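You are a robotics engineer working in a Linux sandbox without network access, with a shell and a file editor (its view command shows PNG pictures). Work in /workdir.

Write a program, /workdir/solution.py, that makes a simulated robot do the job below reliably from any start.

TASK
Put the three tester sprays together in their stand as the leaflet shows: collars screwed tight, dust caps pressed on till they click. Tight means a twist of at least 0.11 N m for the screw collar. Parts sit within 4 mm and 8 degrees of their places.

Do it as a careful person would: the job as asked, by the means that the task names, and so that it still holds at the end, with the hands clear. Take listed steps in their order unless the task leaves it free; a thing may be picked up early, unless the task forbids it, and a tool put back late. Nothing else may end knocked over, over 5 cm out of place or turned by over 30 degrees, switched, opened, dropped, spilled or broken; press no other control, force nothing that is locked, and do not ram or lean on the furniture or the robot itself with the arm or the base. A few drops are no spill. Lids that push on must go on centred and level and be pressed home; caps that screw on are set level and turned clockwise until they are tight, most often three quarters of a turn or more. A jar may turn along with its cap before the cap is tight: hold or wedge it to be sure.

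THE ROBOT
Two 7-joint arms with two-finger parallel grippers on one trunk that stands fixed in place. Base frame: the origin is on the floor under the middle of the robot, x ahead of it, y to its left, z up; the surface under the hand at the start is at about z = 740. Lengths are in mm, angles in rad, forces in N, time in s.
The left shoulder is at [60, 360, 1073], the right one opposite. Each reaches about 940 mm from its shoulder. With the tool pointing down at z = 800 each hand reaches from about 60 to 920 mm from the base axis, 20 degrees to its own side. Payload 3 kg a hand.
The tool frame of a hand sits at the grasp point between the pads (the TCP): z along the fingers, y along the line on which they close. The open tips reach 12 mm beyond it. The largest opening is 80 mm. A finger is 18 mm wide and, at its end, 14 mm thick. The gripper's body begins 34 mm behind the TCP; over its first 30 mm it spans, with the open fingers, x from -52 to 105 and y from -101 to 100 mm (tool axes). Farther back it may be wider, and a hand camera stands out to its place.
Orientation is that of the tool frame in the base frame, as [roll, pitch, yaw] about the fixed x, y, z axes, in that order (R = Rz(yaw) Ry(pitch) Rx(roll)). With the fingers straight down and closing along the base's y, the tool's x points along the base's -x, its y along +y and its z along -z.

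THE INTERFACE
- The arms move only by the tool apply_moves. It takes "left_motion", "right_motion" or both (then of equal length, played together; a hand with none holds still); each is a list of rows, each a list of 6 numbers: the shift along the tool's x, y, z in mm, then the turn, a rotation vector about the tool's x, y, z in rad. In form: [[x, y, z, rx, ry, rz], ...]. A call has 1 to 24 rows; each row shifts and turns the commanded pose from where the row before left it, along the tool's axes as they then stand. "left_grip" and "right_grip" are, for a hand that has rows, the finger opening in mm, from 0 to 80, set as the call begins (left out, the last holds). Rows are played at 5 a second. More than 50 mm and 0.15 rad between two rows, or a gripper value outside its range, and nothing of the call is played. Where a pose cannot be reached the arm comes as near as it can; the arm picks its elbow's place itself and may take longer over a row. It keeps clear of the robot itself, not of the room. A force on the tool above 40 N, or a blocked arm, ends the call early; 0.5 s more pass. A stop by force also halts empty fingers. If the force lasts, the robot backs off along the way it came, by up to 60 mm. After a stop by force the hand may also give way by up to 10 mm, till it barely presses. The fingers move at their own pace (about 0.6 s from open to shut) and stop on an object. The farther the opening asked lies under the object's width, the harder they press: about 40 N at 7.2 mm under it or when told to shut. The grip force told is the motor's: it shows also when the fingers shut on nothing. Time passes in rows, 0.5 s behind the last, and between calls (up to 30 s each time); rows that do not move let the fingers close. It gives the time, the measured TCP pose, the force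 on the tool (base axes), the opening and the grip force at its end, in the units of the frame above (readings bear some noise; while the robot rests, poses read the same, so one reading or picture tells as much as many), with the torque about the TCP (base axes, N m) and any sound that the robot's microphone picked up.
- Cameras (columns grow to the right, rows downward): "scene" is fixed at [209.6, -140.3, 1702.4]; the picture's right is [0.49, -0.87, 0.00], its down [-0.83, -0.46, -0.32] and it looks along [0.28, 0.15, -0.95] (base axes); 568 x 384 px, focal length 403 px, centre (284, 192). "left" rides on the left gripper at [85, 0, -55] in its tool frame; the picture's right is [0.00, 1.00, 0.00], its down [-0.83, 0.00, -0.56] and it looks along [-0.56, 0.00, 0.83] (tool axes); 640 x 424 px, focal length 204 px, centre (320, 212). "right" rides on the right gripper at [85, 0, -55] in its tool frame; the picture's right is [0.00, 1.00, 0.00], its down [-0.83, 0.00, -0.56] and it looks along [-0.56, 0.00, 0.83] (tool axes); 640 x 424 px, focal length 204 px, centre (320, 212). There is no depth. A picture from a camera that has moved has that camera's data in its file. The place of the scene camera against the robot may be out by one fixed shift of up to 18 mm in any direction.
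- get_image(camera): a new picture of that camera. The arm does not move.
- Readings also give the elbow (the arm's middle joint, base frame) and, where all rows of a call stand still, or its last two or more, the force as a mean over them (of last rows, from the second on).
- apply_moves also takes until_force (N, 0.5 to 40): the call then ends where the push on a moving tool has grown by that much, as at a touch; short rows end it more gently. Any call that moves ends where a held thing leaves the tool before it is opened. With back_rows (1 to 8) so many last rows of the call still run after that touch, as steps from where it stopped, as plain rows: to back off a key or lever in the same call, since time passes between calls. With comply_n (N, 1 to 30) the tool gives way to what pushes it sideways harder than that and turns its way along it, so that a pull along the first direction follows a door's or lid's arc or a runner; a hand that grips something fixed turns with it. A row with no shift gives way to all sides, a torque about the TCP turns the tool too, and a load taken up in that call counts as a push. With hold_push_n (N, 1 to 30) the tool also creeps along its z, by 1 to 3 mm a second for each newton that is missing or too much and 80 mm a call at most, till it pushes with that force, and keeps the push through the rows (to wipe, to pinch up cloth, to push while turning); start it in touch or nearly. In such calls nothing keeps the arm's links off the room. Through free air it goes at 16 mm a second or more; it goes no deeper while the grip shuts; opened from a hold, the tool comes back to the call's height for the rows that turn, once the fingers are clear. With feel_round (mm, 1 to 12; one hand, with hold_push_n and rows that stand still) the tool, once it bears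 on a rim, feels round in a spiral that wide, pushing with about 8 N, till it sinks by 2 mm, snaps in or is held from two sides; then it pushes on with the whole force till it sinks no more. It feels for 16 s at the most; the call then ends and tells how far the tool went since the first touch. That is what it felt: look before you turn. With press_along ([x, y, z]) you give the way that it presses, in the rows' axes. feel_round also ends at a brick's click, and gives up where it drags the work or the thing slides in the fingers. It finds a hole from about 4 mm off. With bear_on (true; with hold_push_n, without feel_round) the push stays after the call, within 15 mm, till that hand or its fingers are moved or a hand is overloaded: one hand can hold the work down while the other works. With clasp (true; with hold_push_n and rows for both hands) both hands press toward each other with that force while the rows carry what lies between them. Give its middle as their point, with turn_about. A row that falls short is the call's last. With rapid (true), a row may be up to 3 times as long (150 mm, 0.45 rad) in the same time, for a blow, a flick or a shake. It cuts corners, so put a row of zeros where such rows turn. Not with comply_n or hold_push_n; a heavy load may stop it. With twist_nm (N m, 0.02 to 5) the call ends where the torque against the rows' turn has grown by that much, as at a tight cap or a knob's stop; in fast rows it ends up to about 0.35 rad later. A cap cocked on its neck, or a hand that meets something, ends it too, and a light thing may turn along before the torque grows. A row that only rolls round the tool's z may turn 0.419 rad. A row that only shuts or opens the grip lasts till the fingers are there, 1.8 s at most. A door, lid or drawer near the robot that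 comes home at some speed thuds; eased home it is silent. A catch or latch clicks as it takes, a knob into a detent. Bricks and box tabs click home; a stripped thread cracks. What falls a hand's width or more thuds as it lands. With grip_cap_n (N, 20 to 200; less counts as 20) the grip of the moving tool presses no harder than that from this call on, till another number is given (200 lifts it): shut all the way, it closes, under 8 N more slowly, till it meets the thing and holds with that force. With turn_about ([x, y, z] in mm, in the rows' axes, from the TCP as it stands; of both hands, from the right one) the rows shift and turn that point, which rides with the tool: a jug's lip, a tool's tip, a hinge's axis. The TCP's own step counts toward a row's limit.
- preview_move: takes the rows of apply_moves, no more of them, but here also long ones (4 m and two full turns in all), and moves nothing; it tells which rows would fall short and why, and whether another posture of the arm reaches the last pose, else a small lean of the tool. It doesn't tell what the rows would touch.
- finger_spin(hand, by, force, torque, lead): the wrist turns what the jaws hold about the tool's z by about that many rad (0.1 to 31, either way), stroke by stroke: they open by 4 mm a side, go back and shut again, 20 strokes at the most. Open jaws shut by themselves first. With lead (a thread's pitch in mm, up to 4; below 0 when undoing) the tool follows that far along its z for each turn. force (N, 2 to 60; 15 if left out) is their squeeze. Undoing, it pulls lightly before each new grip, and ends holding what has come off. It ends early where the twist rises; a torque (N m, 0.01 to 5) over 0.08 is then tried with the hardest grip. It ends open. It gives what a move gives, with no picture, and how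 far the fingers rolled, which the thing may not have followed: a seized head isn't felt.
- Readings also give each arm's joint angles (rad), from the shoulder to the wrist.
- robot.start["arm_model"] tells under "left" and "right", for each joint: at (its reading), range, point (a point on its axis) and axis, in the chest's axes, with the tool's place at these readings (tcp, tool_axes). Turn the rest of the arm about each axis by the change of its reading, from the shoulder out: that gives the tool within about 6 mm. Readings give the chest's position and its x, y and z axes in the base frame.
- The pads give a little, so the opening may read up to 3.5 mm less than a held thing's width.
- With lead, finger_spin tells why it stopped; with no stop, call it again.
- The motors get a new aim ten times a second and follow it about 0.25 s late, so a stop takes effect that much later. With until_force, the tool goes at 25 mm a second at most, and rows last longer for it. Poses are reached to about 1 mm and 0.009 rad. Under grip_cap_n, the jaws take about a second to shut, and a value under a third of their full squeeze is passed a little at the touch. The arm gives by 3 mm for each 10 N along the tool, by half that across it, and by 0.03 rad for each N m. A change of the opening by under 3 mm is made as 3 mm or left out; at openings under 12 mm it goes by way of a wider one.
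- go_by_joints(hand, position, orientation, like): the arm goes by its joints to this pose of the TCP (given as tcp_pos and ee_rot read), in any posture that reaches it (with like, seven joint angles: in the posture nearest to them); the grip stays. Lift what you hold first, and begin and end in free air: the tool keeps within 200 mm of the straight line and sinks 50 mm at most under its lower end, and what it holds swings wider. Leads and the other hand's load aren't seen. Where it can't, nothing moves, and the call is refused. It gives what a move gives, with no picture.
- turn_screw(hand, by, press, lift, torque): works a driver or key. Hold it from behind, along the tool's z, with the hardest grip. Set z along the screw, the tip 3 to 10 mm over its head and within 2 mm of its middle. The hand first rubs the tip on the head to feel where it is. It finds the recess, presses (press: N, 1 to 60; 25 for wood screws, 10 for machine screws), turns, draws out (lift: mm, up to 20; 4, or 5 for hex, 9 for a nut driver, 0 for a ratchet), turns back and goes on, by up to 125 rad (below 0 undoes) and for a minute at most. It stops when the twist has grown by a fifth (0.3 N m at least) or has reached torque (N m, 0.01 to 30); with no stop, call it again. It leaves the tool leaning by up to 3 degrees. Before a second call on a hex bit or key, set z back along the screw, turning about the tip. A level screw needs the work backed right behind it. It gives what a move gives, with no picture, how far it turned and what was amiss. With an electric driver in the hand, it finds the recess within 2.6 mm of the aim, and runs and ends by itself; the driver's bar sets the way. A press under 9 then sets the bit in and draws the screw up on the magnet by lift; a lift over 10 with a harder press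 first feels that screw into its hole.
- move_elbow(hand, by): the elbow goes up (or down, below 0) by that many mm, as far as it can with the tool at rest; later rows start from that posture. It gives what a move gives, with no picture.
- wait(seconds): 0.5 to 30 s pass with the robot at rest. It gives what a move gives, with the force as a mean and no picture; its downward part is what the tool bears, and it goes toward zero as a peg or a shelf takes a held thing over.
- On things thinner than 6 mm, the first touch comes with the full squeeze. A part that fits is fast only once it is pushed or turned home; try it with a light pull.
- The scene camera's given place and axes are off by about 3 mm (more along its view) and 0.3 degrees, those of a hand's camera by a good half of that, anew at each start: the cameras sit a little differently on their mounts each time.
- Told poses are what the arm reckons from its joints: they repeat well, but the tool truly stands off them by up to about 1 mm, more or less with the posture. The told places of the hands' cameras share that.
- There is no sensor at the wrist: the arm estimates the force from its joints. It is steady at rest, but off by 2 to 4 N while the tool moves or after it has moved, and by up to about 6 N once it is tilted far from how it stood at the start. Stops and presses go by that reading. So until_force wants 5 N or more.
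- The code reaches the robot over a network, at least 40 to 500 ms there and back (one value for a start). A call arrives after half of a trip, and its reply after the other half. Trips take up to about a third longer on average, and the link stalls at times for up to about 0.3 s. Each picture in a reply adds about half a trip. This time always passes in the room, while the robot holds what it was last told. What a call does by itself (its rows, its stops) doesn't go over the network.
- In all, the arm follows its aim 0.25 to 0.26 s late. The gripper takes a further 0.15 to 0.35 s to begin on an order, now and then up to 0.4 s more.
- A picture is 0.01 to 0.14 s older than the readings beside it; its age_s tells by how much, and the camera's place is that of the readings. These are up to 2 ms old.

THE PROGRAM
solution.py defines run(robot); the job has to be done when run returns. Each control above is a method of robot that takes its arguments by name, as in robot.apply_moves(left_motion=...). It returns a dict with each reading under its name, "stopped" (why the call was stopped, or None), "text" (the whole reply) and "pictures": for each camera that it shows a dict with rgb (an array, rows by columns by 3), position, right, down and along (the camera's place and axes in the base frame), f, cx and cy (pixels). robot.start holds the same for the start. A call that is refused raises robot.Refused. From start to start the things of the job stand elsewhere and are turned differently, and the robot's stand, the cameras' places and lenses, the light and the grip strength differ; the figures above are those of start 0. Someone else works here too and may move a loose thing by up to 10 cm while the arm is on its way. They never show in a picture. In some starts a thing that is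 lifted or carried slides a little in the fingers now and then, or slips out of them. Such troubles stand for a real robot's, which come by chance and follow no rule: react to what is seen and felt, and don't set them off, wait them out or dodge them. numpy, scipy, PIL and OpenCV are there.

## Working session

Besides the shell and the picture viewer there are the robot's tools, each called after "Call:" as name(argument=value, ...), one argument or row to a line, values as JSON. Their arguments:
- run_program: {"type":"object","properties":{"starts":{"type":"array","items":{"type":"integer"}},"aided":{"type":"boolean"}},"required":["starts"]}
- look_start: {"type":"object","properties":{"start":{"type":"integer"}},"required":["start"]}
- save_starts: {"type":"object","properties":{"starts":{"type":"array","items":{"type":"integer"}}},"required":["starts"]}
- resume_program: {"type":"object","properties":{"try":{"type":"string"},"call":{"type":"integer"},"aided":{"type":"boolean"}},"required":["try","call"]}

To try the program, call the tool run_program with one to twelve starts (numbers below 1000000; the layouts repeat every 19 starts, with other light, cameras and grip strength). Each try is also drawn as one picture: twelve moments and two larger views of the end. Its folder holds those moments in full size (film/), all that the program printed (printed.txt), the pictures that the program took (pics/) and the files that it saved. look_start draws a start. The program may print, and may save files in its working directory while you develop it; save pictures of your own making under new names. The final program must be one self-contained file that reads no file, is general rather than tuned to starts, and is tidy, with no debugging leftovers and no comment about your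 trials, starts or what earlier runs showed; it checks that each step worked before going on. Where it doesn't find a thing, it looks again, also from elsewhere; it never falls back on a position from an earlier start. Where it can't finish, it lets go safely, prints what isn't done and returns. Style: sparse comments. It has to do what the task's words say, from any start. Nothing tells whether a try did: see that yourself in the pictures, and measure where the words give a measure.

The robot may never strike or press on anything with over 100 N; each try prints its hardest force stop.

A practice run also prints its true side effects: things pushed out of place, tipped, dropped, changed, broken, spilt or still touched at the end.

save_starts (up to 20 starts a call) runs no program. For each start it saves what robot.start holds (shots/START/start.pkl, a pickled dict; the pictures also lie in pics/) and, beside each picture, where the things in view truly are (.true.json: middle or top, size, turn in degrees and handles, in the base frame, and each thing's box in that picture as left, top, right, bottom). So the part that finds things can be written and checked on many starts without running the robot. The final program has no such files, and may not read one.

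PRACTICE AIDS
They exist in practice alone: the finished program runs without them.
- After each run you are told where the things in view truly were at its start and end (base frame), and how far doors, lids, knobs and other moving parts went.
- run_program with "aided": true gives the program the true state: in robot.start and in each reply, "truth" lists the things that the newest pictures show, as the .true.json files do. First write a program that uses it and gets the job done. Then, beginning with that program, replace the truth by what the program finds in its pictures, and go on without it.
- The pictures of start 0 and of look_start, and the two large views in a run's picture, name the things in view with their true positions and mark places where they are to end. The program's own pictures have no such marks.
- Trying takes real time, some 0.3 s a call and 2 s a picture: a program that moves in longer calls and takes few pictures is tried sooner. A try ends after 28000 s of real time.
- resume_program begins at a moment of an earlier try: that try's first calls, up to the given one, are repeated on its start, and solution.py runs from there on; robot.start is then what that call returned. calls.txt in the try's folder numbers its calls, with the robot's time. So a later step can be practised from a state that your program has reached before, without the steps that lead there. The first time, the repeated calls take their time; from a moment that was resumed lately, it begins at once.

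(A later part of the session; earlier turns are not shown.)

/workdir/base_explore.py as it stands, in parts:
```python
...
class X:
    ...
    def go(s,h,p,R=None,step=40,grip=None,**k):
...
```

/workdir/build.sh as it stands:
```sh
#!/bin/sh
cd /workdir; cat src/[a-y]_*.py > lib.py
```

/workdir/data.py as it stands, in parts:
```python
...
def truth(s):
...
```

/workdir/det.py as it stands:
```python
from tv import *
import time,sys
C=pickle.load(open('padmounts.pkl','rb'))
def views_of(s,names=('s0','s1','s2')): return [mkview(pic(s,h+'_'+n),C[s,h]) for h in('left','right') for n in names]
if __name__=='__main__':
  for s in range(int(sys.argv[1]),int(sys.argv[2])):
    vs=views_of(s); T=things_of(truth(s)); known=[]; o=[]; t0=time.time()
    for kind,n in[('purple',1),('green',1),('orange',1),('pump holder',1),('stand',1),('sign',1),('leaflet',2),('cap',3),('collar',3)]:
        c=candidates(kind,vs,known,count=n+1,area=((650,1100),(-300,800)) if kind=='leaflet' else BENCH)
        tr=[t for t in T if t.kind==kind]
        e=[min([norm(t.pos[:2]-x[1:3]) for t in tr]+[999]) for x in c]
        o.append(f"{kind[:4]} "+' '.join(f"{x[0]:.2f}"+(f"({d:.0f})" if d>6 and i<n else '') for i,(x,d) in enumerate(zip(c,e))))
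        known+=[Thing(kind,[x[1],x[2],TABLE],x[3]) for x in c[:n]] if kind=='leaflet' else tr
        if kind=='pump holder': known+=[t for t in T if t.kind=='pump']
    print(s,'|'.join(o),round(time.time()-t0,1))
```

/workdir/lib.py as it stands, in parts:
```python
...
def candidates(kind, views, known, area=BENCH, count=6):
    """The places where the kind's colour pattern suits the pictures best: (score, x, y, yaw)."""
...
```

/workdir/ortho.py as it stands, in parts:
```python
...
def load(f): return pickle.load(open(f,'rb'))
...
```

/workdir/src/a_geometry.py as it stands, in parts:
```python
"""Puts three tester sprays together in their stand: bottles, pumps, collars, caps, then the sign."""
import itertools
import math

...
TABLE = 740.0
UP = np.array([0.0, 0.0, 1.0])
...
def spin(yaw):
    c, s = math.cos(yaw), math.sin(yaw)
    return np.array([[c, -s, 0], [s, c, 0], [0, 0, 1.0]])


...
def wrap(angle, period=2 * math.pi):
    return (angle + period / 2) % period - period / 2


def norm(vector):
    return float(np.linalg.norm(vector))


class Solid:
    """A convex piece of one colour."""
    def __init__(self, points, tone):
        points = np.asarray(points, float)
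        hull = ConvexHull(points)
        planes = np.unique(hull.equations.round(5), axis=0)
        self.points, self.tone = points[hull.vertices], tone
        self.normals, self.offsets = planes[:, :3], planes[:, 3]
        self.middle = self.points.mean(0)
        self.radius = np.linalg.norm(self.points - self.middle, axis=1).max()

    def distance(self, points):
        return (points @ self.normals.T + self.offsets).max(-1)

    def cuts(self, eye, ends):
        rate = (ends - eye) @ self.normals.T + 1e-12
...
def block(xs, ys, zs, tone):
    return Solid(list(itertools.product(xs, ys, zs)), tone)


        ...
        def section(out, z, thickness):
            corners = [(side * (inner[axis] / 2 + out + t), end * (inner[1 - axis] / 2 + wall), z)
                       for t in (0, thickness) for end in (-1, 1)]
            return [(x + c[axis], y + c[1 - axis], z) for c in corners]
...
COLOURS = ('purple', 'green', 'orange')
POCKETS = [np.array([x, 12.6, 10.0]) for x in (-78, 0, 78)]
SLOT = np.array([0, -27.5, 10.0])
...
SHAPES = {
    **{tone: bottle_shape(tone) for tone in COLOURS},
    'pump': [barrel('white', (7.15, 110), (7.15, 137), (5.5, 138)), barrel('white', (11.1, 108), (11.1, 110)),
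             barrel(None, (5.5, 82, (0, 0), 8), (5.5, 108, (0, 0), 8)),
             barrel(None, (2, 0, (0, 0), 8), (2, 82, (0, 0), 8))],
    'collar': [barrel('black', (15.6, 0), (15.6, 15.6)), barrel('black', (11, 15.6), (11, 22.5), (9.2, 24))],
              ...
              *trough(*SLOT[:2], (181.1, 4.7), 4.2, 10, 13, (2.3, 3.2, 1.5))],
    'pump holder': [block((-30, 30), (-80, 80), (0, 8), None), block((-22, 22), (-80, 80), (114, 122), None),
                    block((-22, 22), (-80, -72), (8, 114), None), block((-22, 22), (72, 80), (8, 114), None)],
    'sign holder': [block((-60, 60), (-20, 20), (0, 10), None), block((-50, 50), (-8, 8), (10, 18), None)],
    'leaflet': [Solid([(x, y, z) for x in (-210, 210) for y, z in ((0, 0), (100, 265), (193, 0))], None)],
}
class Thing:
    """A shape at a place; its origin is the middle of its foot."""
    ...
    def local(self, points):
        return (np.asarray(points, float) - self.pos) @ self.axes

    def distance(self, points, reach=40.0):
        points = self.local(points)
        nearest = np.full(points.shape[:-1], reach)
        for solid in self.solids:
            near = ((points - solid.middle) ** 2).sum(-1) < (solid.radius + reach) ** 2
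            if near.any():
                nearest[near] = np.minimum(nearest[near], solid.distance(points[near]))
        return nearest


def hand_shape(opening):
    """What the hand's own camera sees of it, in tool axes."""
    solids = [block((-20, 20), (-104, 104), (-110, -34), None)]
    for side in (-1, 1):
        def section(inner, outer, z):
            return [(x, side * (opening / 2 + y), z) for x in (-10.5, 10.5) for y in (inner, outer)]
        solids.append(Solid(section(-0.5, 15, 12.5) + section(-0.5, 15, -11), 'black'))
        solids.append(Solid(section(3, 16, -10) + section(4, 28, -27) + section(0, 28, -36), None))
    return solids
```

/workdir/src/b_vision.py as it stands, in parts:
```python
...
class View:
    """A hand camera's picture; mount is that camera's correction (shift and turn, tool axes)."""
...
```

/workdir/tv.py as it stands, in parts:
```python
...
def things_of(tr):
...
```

View /workdir/v/a.png

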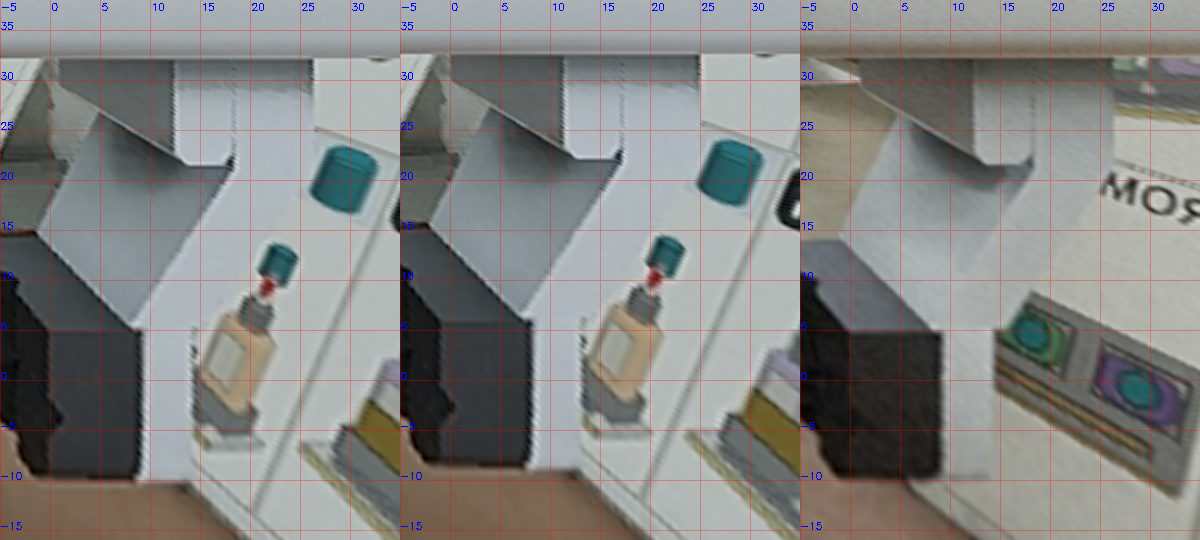

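```bash
cd /workdir; python - <<'E'
s=open('src/a_geometry.py').read()
s=s.replace("""    'pump holder': [block((-30, 30), (-80, 80), (0, 8), None), block((-22, 22), (-80, 80), (114, 122), None),
                    block((-22, 22), (-80, -72), (8, 114), None), block((-22, 22), (72, 80), (8, 114), None)],
""","""    'pump holder': [block((-31, 31), (-82, 82), (0, 8), None), block((-24, 24), (-82, 82), (8, 121), None)],
""").replace("(100, 265), (193, 0))], None)]","(120, 268), (193, 0))], None)]").replace("for x in (-210, 210) for y, z in ((0, 0)","for x in (-215, 215) for y, z in ((-6, 0)")
s=s.replace("import itertools\n","import functools\nimport itertools\n")
s=s.replace("""        self.points, self.tone = points[hull.vertices], tone
""","""        self.points, self.faces, self.tone = points[hull.vertices], points[hull.simplices], tone
""")
s=s.replace("""    def distance(self, points):
        return (points @ self.normals.T + self.offsets).max(-1)

""","")
a=s.index("    def distance(self, points, reach"); b=s.index("def hand_shape")
s=s[:a]+'''    def copy(self, pos=None, yaw=None):
        return Thing(self.kind, self.pos if pos is None else pos, axes=self.axes if yaw is None else spin(yaw))

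    def skin(self):
        return self.world(skin_of(self.kind))


@functools.lru_cache(None)
def skin_of(kind):
    """Points all over a shape's surface."""
    gap = 10.0 if kind == 'leaflet' else 4.0
    points = []
    for solid in SHAPES[kind]:
        for a, b, c in solid.faces:
            n = int(max(norm(b - a), norm(c - a), norm(c - b)) / gap) + 1
            i, j = np.triu_indices(n + 1)
            points.append(a + np.outer(i / n, b - a) + np.outer((j - i) / n, c - a))
    points = np.vstack(points)
    return points[np.unique(np.round(points / gap), axis=0, return_index=True)[1]]


'''+s[b:]
s=s.replace("""        solids.append(Solid(section(-0.5, 15, 12.5) + section(-0.5, 15, -11), 'black'))
        solids.append(Solid(section(3, 16, -10) + section(4, 28, -27) + section(0, 28, -36), None))
""","""        solids.append(Solid(section(0.8, 14.5, 10.5) + section(0.8, 14.5, -5), 'black'))
        solids.append(Solid(section(8, 15, -5) + section(12, 27, -22) + section(0, 27, -36), None))
""").replace("for x in (-10.5, 10.5) for y","for x in (-9.5, 9.5) for y")
open('src/a_geometry.py','w').write(s)
E
cat > src/d_arm.py <<'E'


# ---------------------------------------------------------------- arms

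class Trouble(Exception):
    """Something went wrong that a new look and another try may mend."""


class Pose:
    """The tool pointing down, headed along yaw (not wrapped) and pitched about the line on which it closes."""

    def __init__(self, pos, yaw=0.0, pitch=0.0):
        self.pos, self.yaw, self.pitch = np.array(pos, float), yaw, pitch
        c, s = math.cos(pitch), math.sin(pitch)
        self.axes = spin(yaw) @ np.array([[-c, 0, s], [0, 1, 0], [-s, 0, -c]])

    def shifted(self, by):
        return Pose(self.pos + by, self.yaw, self.pitch)

    def at_height(self, z):
        return self.shifted((z - self.pos[2]) * UP)

    def steps_to(self, other, length, angle):
        swing = math.hypot(other.yaw - self.yaw, other.pitch - self.pitch)
        n = math.ceil(max(norm(other.pos - self.pos) / length, swing / angle) - 1e-6)
        return [Pose(self.pos + k * (other.pos - self.pos), self.yaw + k * (other.yaw - self.yaw),
                     self.pitch + k * (other.pitch - self.pitch)) for k in np.arange(1, n + 1) / max(n, 1)]


class Grasp:
    """How a thing sits in the hand: its foot in tool axes, the pitch that sets it upright, its yaw less the hand's."""

    def __init__(self, thing, pose):
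        self.thing, self.pitch, self.twist = thing, pose.pitch, thing.yaw - pose.yaw
        self.foot = (thing.pos - pose.pos) @ pose.axes

    def pose_for(self, foot, yaw):
        pose = Pose(foot, yaw, self.pitch)
        return pose.shifted(-pose.axes @ self.foot)

    def carry(self, pos, axes):
        self.thing.pos = pos + axes @ self.foot
        self.thing.axes = axes @ Pose(pos, 0, self.pitch).axes.T @ spin(self.twist)


UPPER_ARM, FOREARM, WRIST_BACK, WRIST_SIDE, FOREARM_KINK = 326.6, 392.8, 207.0, 88.0, 0.212
STILL = [0.0] * 6


def rows_between(pos, axes, poses):
    rows = []
    for pose in poses:
        rows.append([*((pose.pos - pos) @ axes), *Rotation.from_matrix(axes.T @ pose.axes).as_rotvec()])
        pos, axes = pose.pos, pose.axes
    return [[float(value) for value in row] for row in rows]


class Arm:
    def __init__(self, robot, side):
        self.robot, self.side, self.sign = robot, side, 1 if side == 'left' else -1
        model = robot.start['arm_model'][side]
        self.shoulder = np.array(robot.start['chest position']) + model['point'][1]
        roll_sign = np.sign(model['axis'][6][2])
        self.roll_range = sorted(roll_sign * np.array(model['range'][6]))
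        self.mount, self.grasp, self.parked, self.heard = np.zeros(6), None, False, ''
        self.read(robot.start)
        self.aim = Pose(self.pos, self.bearing(self.pos) + roll_sign * model['at'][6])
        self.resync()

    def read(self, reply):
        self.pos = np.array(reply[self.side + '_tcp_pos'], float)
        self.axes = Rotation.from_euler('xyz', reply[self.side + '_ee_rot']).as_matrix()
        self.opening = reply[self.side + '_opening']
        self.torque = reply[self.side + '_moment'][2]
        if self.grasp:
            self.grasp.carry(self.pos, self.axes)

    @property
    def pose(self):
        yaw = self.aim.yaw + wrap(math.atan2(-self.axes[0, 1], self.axes[1, 1]) - self.aim.yaw)
        return Pose(self.pos, yaw, math.atan2(self.axes[:, 2] @ spin(yaw)[:, 0], -self.axes[2, 2]))

    def resync(self):
        self.aim, self.aim_axes = self.pose, self.axes

    def bearing(self, pos):
        return math.atan2(*(pos - self.shoulder)[1::-1])

    def posture(self, pose):
        """With the elbow up: wrist, forearm's direction, room to full stretch (mm) and to the roll's ends (rad)."""
        z = pose.axes[:, 2]
        wrist = back = pose.pos - WRIST_BACK * z
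        for _ in range(4):
            way = wrist - self.shoulder
            span = norm(way)
            bend = math.acos(np.clip((span ** 2 + FOREARM ** 2 - UPPER_ARM ** 2) / (2 * span * FOREARM), -1, 1))
            slope = math.asin(way[2] / span) - bend - FOREARM_KINK
            forearm = spin(self.bearing(wrist)) @ [math.cos(slope), 0, math.sin(slope)]
            outward = forearm - (forearm @ z) * z
            outward /= norm(outward)
            wrist = back - WRIST_SIDE * outward
        plain = pose.yaw - self.bearing(pose.pos)
        roll = plain + wrap(math.atan2(-outward @ pose.axes[:, 1], -outward @ pose.axes[:, 0]) - plain)
        slack = UPPER_ARM + FOREARM - norm(wrist - self.shoulder)
        return wrist, forearm, slack, min(roll - self.roll_range[0], self.roll_range[1] - roll)

    def reaches(self, pose, spare=6.0):
        _, _, slack, roll_room = self.posture(pose)
        return slack > spare and roll_room > 0.12

    def play(self, rows, grip=None, **options):
        """Plays rows; returns why they were stopped, if they were."""
        if grip is not None:
            options[self.side + '_grip'] = float(np.clip(grip, 0, 80))
        self.heard = ''
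        for first in range(0, len(rows), 24):
            reply = self.robot.apply_moves(**{self.side + '_motion': rows[first:first + 24]}, **options)
            self.read(reply)
            self.heard += ''.join(line for line in reply['text'].splitlines() if 'heard' in line)
            if reply['stopped']:
                self.resync()
                return reply['stopped']
        return None

    def follow(self, poses, rest=0, **options):
        rows = rows_between(self.aim.pos, self.aim_axes, poses) + [STILL] * rest
        if poses:
            self.aim, self.aim_axes = poses[-1], poses[-1].axes
        return self.play(rows or [STILL], **options)

    def move(self, *corners, stride=40.0, rest=0, grip=None):
        """Goes through free air, from corner to corner."""
        poses, last = [], self.aim
        for corner in corners:
            steps = last.steps_to(corner, stride, 0.125)
            poses += [last] * bool(poses and steps) + steps
            last = corner
        stopped = self.follow(poses, rest, grip=grip)
        if stopped:
            raise Trouble(f'the {self.side} arm was stopped: {stopped}')
        if rest and norm(self.pos - self.aim.pos) > 2:
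            missed = norm(self.pos - self.aim.pos)
            self.resync()
            if missed > 15:
                raise Trouble(f'the {self.side} arm fell short')

    def trim(self, goal, foot=(0, 0, 0)):
        """Nudges the hand until the point foot (tool axes) stands as it would in the goal pose."""
        for _ in range(3):
            off = goal.pos + goal.axes @ foot - self.pos - self.axes @ foot
            swing = goal.yaw - self.pose.yaw
            if norm(off[:2]) < 0.3 and abs(swing) < 0.004:
                return
            self.move(Pose(self.aim.pos + off, self.aim.yaw + swing, goal.pitch), stride=15, rest=2)

    def lower(self, by, force, gentle=12.0):
        """Goes straight down, the last part slowly, until the push has grown by force; tells whether it has."""
        start = self.aim
        slow = start.shifted(-max(by - gentle, 0) * UP)
        poses = start.steps_to(slow, max(5.0, by / 10), 1) + slow.steps_to(start.shifted(-by * UP), 2.0, 1)
        stopped = self.follow(poses, until_force=force)
        if stopped:
            self.aim = Pose(self.aim.pos, start.yaw, start.pitch)
            self.aim_axes = start.axes
        return bool(stopped)

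    def set_grip(self, opening):
        self.play([STILL], grip=opening)

    def look(self):
        reply = self.robot.get_image(camera=self.side)
        self.read(reply)
        return View(reply['pictures'][self.side], self.pos, self.axes, self.opening, self.mount)
E
cat > src/e_plan.py <<'E'


# ---------------------------------------------------------------- planning

def boxes(*rows):
    """Rounded boxes from rows of (x range, y range, z range, rounding)."""
    spans = np.array([row[:3] for row in rows], float)
    rounding = np.array([row[3] for row in rows], float)
    return spans.mean(2), abs(spans[..., 1] - spans[..., 0]) / 2 - rounding[:, None], rounding


def box_gaps(points, shape):
    middles, halves, rounding = shape
    if not len(points):
        return np.full(len(middles), 99.0)
    outside = abs(points[:, None] - middles) - halves
    return (np.linalg.norm(outside.clip(min=0), axis=-1) + outside.max(-1).clip(max=0)).min(0) - rounding


@functools.lru_cache(None)
def hand_boxes(opening):
    fingers = [((-9.5, 9.5), (side * opening / 2, side * (opening / 2 + thick)), zs, 0)
               for side in (-1, 1) for thick, zs in ((14.3, (-5, 12)), (20, (-14, -5)), (26, (-34, -14)))]
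    return boxes(*fingers, ((-21, 21), (-104, 104), (-80, -34), 4), ((-32, 32), (-104, 104), (-110, -70), 8),
                 ((-53, -20), (-17, 17), (-81, -45), 0), ((76, 111), (-17, 17), (-84, -46), 4),
                 ((20, 85), (-8, 8), (-105, -62), 0), ((-32, 32), (-94, 82), (-158, -108), 10),
                 ((-47, 47), (-47, 47), (-270, -108), 28))


@functools.lru_cache(None)
def load_boxes(kind):
    return boxes(*[(*zip(s.points.min(0), s.points.max(0)), 0) for s in SHAPES[kind]])


FINGER_BOXES = 6


def gaps(arm, pose, opening, cloud):
    """How far each part of the hand and the forearm stays from the cloud and from the table."""
    middles, halves, rounding = shape = hand_boxes(round(opening))
    near = (cloud - pose.pos) @ pose.axes
    near = near[(abs(near - [28, 0, -128]) < [110, 130, 166]).all(1)]
    floor = pose.pos[2] + middles @ pose.axes[2] - halves @ abs(pose.axes[2]) - rounding - TABLE
    floor[:FINGER_BOXES] = 99
    wrist, forearm, _, _ = arm.posture(pose)
    balls = wrist - np.outer([-45, 0, 60, 120, 180], forearm)
    tall = cloud[cloud[:, 2] > balls[:, 2].min() - 90]
    arm_gap = np.linalg.norm(tall[:, None] - balls, axis=-1).min(initial=200) - 62
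    return np.r_[np.minimum(box_gaps(near, shape), floor), min(arm_gap, balls[:, 2].min() - 62 - TABLE)]


def load_gap(grasp, pose, cloud):
    thing = Grasp(grasp.thing.copy(), pose)
    thing.foot, thing.pitch, thing.twist = grasp.foot, grasp.pitch, grasp.twist
    thing.carry(pose.pos, pose.axes)
    near = thing.thing.local(cloud)
    return box_gaps(near[(abs(near) < 170).all(1)], load_boxes(grasp.thing.kind)).min()


class Part:
    """How one kind of part is handled. Heights are over its foot."""

    def __init__(self, height, grasp, widths, symmetry, stroke, play, early=0.0):
        self.height, self.grasp, self.widths, self.symmetry = height, grasp, widths, symmetry
        self.stroke, self.play, self.early = stroke, play, early

    def width(self, twist):
        return self.widths[round(twist / (math.pi / 2)) % len(self.widths)]


# stroke: how far over its seat the part's foot starts; play: how far off its seat's height it may stop;
# early: how far over its seat it is let go.
BOTTLE = Part(118, 88, (36, 50), math.pi, stroke=38, play=8)
PARTS = {**{tone: BOTTLE for tone in COLOURS},
         'pump': Part(138, 128, (14,), 2 * math.pi, stroke=122, play=8),
         'collar': Part(24, 14, (31,), None, stroke=45, play=3),
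         'cap': Part(32, 22, (27,), None, stroke=36, play=3),
         'sign': Part(34, 36, (4,), math.pi, stroke=18, play=3, early=4)}
SIGN_END = 89.0
YAW_STEP = math.radians(15)


class Seat:
    """Where a part's foot is to go; lead is the way to the place from which the hand comes in."""

    def __init__(self, pos, yaw=None, lead=(0, 0, 0), stroke=None):
        self.pos, self.yaw, self.lead, self.stroke = np.array(pos, float), yaw, np.array(lead, float), stroke


class Plan:
    def __init__(self, cost, arm, thing, pick, place):
        self.cost, self.arm, self.thing, self.pick, self.place = cost, arm, thing, pick, place


def grasp_pose(kind, foot, yaw, pitch):
    tips = 12.4 * math.cos(pitch) + 9.5 * abs(math.sin(pitch))
    pose = Pose(foot + max(PARTS[kind].grasp, tips + 1.6) * UP, yaw, pitch)
    return pose.shifted(spin(yaw) @ [SIGN_END, 0, 0]) if kind == 'sign' else pose


def open_width(kind, twist):
    return PARTS[kind].width(twist) + (14 if kind == 'sign' else 22)


def free_width(kind, twist):
    return PARTS[kind].width(twist) + (5 if kind == 'sign' else 9)


def rate_poses(arm, kind, foot, yaw, pitch, cloud, placing):
    """The hand yaws at which the part can be held at this place, with their costs."""
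    step = math.pi if kind == 'sign' else math.pi / 2 if kind in COLOURS else YAW_STEP
    lift = PARTS[kind].stroke + 20 if kind != 'pump' else 150
    rated = []
    for k in range(-math.ceil(7 / step), math.ceil(7 / step) + 1):
        pose = grasp_pose(kind, foot + placing * PARTS[kind].early * UP, yaw + k * step, pitch)
        facing = pose.yaw - arm.bearing(foot)
        top = pose.shifted(max(lift, TABLE + 190 - foot[2]) * UP)
        if abs(facing) > 3.8 or not (arm.reaches(pose) and arm.reaches(top)):
            continue
        gap = gaps(arm, pose, (free_width if placing else open_width)(kind, k * step), cloud)
        if placing and kind == 'sign':
            gap[:FINGER_BOXES] += 7
        if gap.min() > 1.5:
            slack = arm.posture(top)[2]
            cost = 10 * ((1 - gap.clip(max=20) / 20) ** 3).sum() + abs(facing) * 0.8 + 0.06 * max(0, 60 - slack)
            rated.append((cost, pose))
    return rated


def plan_move(arms, thing, seat, pick_cloud, place_cloud, upright=False, any_turn=False):
    """The best arm and grasp to take the thing to the seat, or None."""
    part, best = PARTS[thing.kind], None
    pitches = (-72, -66, -60) if thing.kind == 'sign' else (0,) if upright else (0, 10, -10, 20, -20, 28, -30, -40)
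    near = [cloud[np.linalg.norm(cloud[:, :2] - at[:2], axis=1) < 420]
            for cloud, at in ((pick_cloud, thing.pos), (place_cloud, seat.pos))]
    seat_yaw = thing.yaw if seat.yaw is None else seat.yaw
    for pitch, arm in itertools.product(pitches, arms):
        base = 0.3 * abs(pitch - pitches[0]) + 4 * (pitch != pitches[0]) + 1.5 * arm.parked
        if best and base > best.cost:
            continue
        picks = rate_poses(arm, thing.kind, thing.pos, thing.yaw, math.radians(pitch), near[0], False)
        places = picks and rate_poses(arm, thing.kind, seat.pos, seat_yaw, math.radians(pitch), near[1], True)
        for (pick_cost, pick), (place_cost, place) in itertools.product(picks, places):
            swing = place.yaw - pick.yaw
            if part.symmetry and seat.yaw is not None and not any_turn and \
                    abs(wrap(thing.yaw + swing - seat_yaw, part.symmetry)) > 0.01:
                continue
            cost = base + pick_cost + place_cost + 0.3 * abs(swing)
            if not best or cost < best.cost:
                best = Plan(cost, arm, thing, pick, place)
    return best
E
./build.sh; cat > pl.py <<'E'
from det import *
class R: pass
def world(s):
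    r=R(); r.start=pickle.load(open(f'shots/{s}/start.pkl','rb')); arms=[Arm(r,h) for h in('right','left')]
    T=things_of(truth(s)); T=[t for t in T if t.kind!='leaflet']; vs=views_of(s)
    T+=[Thing('leaflet',[x[1],x[2],TABLE],x[3]) for x in candidates('leaflet',vs,T,((650,1100),(-300,800)),2)]
    return arms,T
def cloud(T,ex): return np.vstack([t.skin() for t in T if t not in ex])
if __name__=='__main__':
  for s in range(int(sys.argv[1]),int(sys.argv[2])):
    arms,T=world(s); st=[t for t in T if t.kind=='stand'][0]; o=[]; t0=time.time()
    for kinds,dz in((COLOURS,0),(('pump',),10),(('collar',),107),(('cap',),123),(('sign',),0)):
        for i,t in enumerate([t for k in kinds for t in T if t.kind==k]):
            seat=Seat(st.world(SLOT if t.kind=='sign' else POCKETS[i]+dz*UP),st.yaw)
            own=[x for x in T if x is not t and norm(x.pos[:2]-seat.pos[:2])<5 and x.kind!='stand']
            p=plan_move(arms,t,seat,cloud(T,[t]),cloud(T,[t]+own),upright=t.kind=='collar')
            o.append(t.kind[:3]+(':NONE' if p is None else f':{p.arm.side[0]}{p.cost:.0f}'+(f'/{math.degrees(p.pick.pitch):.0f}' if p.pick.pitch else '')))
            t.pos,t.axes=seat.pos,spin(seat.yaw)
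    print(s,' '.join(o),round(time.time()-t0))
E
export OMP_NUM_THREADS=1; python pl.py 0 10 > /tmp/a & python pl.py 10 19 >/tmp/b; wait; cat /tmp/a /tmp/b
```

```text
0 pur:r1 gre:l1 ora:l1 pum:l7 pum:l7 pum:l7 col:l0 col:r0 col:l0 cap:r0 cap:r0 cap:l0 sig:r14/-72 2
1 pur:NONE gre:r3 ora:r2 pum:l5 pum:l7 pum:l15/10 col:l0 col:r1 col:r0 cap:l0 cap:r1 cap:r0 sig:r13/-72 1
2 pur:r2 gre:NONE ora:r2 pum:l3 pum:l5 pum:l14/10 col:l0 col:l1 col:NONE cap:r0 cap:r9/-10 cap:r0 sig:r13/-72 2
3 pur:r11/10 gre:r3 ora:l35/10 pum:l4 pum:l5 pum:l13/10 col:l0 col:l1 col:r1 cap:l0 cap:l0 cap:r0 sig:r13/-72 2
4 pur:r2 gre:r1 ora:r2 pum:l6 pum:l13/10 pum:l15/10 col:r0 col:r1 col:r0 cap:r0 cap:r1 cap:r0 sig:r13/-72 2
5 pur:r2 gre:r2 ora:r20/28 pum:l4 pum:l4 pum:l4 col:l4 col:l0 col:l0 cap:l4 cap:r0 cap:l0 sig:r27/-66 2
6 pur:l8 gre:r2 ora:l1 pum:l4 pum:l4 pum:l4 col:l5 col:r0 col:l0 cap:l11/20 cap:r0 cap:l12/-10 sig:l13/-72 3
7 pur:l3 gre:r14/20 ora:r2 pum:l3 pum:l4 pum:l4 col:NONE col:l0 col:NONE cap:l0 cap:l0 cap:r0 sig:r13/-72 1
8 pur:r2 gre:r2 ora:r2 pum:l3 pum:l6 pum:l15/10 col:l0 col:r1 col:r3 cap:r0 cap:r10/-10 cap:r0 sig:r13/-72 2
9 pur:l3 gre:NONE ora:r4 pum:l3 pum:l6 pum:l15/10 col:NONE col:l1 col:NONE cap:l0 cap:r1 cap:r0 sig:r13/-72 1
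10 pur:r4 gre:r2 ora:r1 pum:l4 pum:l4 pum:l4 col:l0 col:l0 col:r0 cap:r0 cap:r0 cap:r0 sig:NONE 2
11 pur:r10/10 gre:NONE ora:l5 pum:l17/10 pum:l10 pum:l20/10 col:l4 col:l2 col:l2 cap:l3 cap:l2 cap:l1 sig:NONE 2
12 pur:r1 gre:r25 ora:r2 pum:l4 pum:r5 pum:r6 col:r0 col:l0 col:r1 cap:l0 cap:r0 cap:r0 sig:r13/-72 2
13 pur:r1 gre:l2 ora:r4 pum:l3 pum:l5 pum:l13/10 col:NONE col:r0 col:r2 cap:r0 cap:l0 cap:r0 sig:r16/-72 2
14 pur:r2 gre:r2 ora:r3 pum:l3 pum:l5 pum:l14/10 col:NONE col:NONE col:l4 cap:r0 cap:r0 cap:r0 sig:r13/-72 2
15 pur:r1 gre:r2 ora:l2 pum:l4 pum:l4 pum:l4 col:r0 col:l0 col:l0 cap:r0 cap:r0 cap:r0 sig:NONE 2
16 pur:l1 gre:r22/20 ora:l3 pum:l3 pum:l4 pum:l5 col:NONE col:NONE col:NONE cap:r12/20 cap:l0 cap:l1 sig:NONE 1
17 pur:r22/20 gre:r5 ora:r3 pum:l4 pum:l6 pum:l14/10 col:l1 col:l6 col:NONE cap:NONE cap:l2 cap:r0 sig:r13/-72 2
18 pur:r2 gre:r9 ora:l2 pum:l4 pum:l4 pum:l5 col:l4 col:r0 col:l0 cap:l0 cap:l1 cap:l0 sig:NONE 2
```

```bash
cd /workdir; ls; cat build.sh; cat src/a_geometry.py
```

```text
ba.py
base_explore.py
build.sh
cal.py
cs.py
data.py
det.py
ex2.py
lay.py
layouts.txt
lib.py
mont.py
mounts.pkl
ortho.py
ov.py
ov2.py
padmounts.pkl
pics
pl.py
runs
shots
show.py
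solution.py
src
start0
tv.py
v
#!/bin/sh
cd /workdir; cat src/[a-y]_*.py > lib.py
"""Puts three tester sprays together in their stand: bottles, pumps, collars, caps, then the sign."""
import functools
import itertools
import math

import cv2
import numpy as np
from scipy.optimize import least_squares
from scipy.spatial import ConvexHull
from scipy.spatial.transform import Rotation

TABLE = 740.0
UP = np.array([0.0, 0.0, 1.0])


# ---------------------------------------------------------------- shapes

def spin(yaw):
    c, s = math.cos(yaw), math.sin(yaw)
    return np.array([[c, -s, 0], [s, c, 0], [0, 0, 1.0]])


def turn(vector):
    return Rotation.from_rotvec(vector).as_matrix()


def wrap(angle, period=2 * math.pi):
    return (angle + period / 2) % period - period / 2


def norm(vector):
    return float(np.linalg.norm(vector))


class Solid:
    """A convex piece of one colour."""

    def __init__(self, points, tone):
        points = np.asarray(points, float)
        hull = ConvexHull(points)
        planes = np.unique(hull.equations.round(5), axis=0)
        self.points, self.faces, self.tone = points[hull.vertices], points[hull.simplices], tone
        self.normals, self.offsets = planes[:, :3], planes[:, 3]
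        self.middle = self.points.mean(0)
        self.radius = np.linalg.norm(self.points - self.middle, axis=1).max()

    def cuts(self, eye, ends):
        rate = (ends - eye) @ self.normals.T + 1e-12
        share = -(self.normals @ eye + self.offsets) / rate
        enter = np.where(rate < 0, share, 0).max(1).clip(min=0)
        return enter < np.where(rate > 0, share, 1).min(1).clip(max=1)


def block(xs, ys, zs, tone):
    return Solid(list(itertools.product(xs, ys, zs)), tone)


def ring(radius, z, half=(0, 0), count=24):
    """A circle, or with half a rounded rectangle."""
    angles = (np.arange(count) + 0.5) * 2 * math.pi / count
    around = np.c_[np.cos(angles), np.sin(angles)]
    return np.c_[radius * around + np.sign(around) * half, np.full(count, float(z))]


def barrel(tone, *rings):
    return Solid(np.vstack([ring(*r) for r in rings]), tone)


def trough(x, y, inner, wall, floor, top, flare):
    """Four walls, each with a lip that leans out by flare (sideways, up)."""
    solids = []
    for axis, side in itertools.product((0, 1), (-1, 1)):
        def section(out, z, thickness):
            corners = [(side * (inner[axis] / 2 + out + t), end * (inner[1 - axis] / 2 + wall), z)
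                       for t in (0, thickness) for end in (-1, 1)]
            return [(x + c[axis], y + c[1 - axis], z) for c in corners]
        solids.append(Solid(section(0, floor, wall) + section(0, top, wall), 'black'))
        solids.append(Solid(section(0, top, wall) + section(flare[0], top + flare[1], flare[2]), 'black'))
    return solids


def bottle_shape(tone):
    half = (13.9, 6.8)
    return [barrel(tone, (9.1, 0, half), (11, 3, half), (11, 91.6, half), (9, 97.8, half), (5, 100.6, half)),
            barrel(tone, (11.9, 100.6), (11.9, 118))]


COLOURS = ('purple', 'green', 'orange')
POCKETS = [np.array([x, 12.6, 10.0]) for x in (-78, 0, 78)]
SLOT = np.array([0, -27.5, 10.0])
RACK = [np.array([0, y, 14.0]) for y in (-48, 0, 48)]
SHAPES = {
    **{tone: bottle_shape(tone) for tone in COLOURS},
    'pump': [barrel('white', (7.15, 110), (7.15, 137), (5.5, 138)), barrel('white', (11.1, 108), (11.1, 110)),
             barrel(None, (5.5, 82, (0, 0), 8), (5.5, 108, (0, 0), 8)),
             barrel(None, (2, 0, (0, 0), 8), (2, 82, (0, 0), 8))],
    'collar': [barrel('black', (15.6, 0), (15.6, 15.6)), barrel('black', (11, 15.6), (11, 22.5), (9.2, 24))],
    'cap': [barrel('teal', (13.5, 0), (13.5, 30.1), (11.7, 32))],
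    'sign': [block((-90, 90), (-1.9, 1.9), (0, 34), 'yellow')],
    'stand': [block((-115, 115), (-47.5, 47.5), (0, 10), None),
              *[wall for x, y, _ in POCKETS for wall in trough(x, y, (51.5, 37.8), 4, 10, 32.1, (2.1, 1, 2.1))],
              *trough(*SLOT[:2], (181.1, 4.7), 4.2, 10, 13, (2.3, 3.2, 1.5))],
    'pump holder': [block((-31, 31), (-82, 82), (0, 8), None), block((-24, 24), (-82, 82), (8, 121), None)],
    'sign holder': [block((-60, 60), (-20, 20), (0, 10), None), block((-50, 50), (-8, 8), (10, 18), None)],
    'leaflet': [Solid([(x, y, z) for x in (-215, 215) for y, z in ((-6, 0), (120, 268), (193, 0))], None)],
}


class Thing:
    """A shape at a place; its origin is the middle of its foot."""

    def __init__(self, kind, pos, yaw=0.0, solids=None, axes=None):
        self.kind, self.pos = kind, np.array(pos, float)
        self.axes = spin(yaw) if axes is None else axes
        self.solids = solids or SHAPES[kind]
        self.seated = False

    @property
    def yaw(self):
        return math.atan2(self.axes[1, 0], self.axes[0, 0])

    def world(self, points):
        return np.asarray(points, float) @ self.axes.T + self.pos

    def local(self, points):
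        return (np.asarray(points, float) - self.pos) @ self.axes

    def copy(self, pos=None, yaw=None):
        return Thing(self.kind, self.pos if pos is None else pos, axes=self.axes if yaw is None else spin(yaw))

    def skin(self):
        return self.world(skin_of(self.kind))


@functools.lru_cache(None)
def skin_of(kind):
    """Points all over a shape's surface."""
    gap = 10.0 if kind == 'leaflet' else 4.0
    points = []
    for solid in SHAPES[kind]:
        for a, b, c in solid.faces:
            n = int(max(norm(b - a), norm(c - a), norm(c - b)) / gap) + 1
            i, j = np.triu_indices(n + 1)
            points.append(a + np.outer(i / n, b - a) + np.outer((j - i) / n, c - a))
    points = np.vstack(points)
    return points[np.unique(np.round(points / gap), axis=0, return_index=True)[1]]


def hand_shape(opening):
    """What the hand's own camera sees of it, in tool axes."""
    solids = [block((-20, 20), (-104, 104), (-110, -34), None)]
    for side in (-1, 1):
        def section(inner, outer, z):
            return [(x, side * (opening / 2 + y), z) for x in (-9.5, 9.5) for y in (inner, outer)]
        solids.append(Solid(section(0.8, 14.5, 10.5) + section(0.8, 14.5, -5), 'black'))
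        solids.append(Solid(section(8, 15, -5) + section(12, 27, -22) + section(0, 27, -36), None))
    return solids
```

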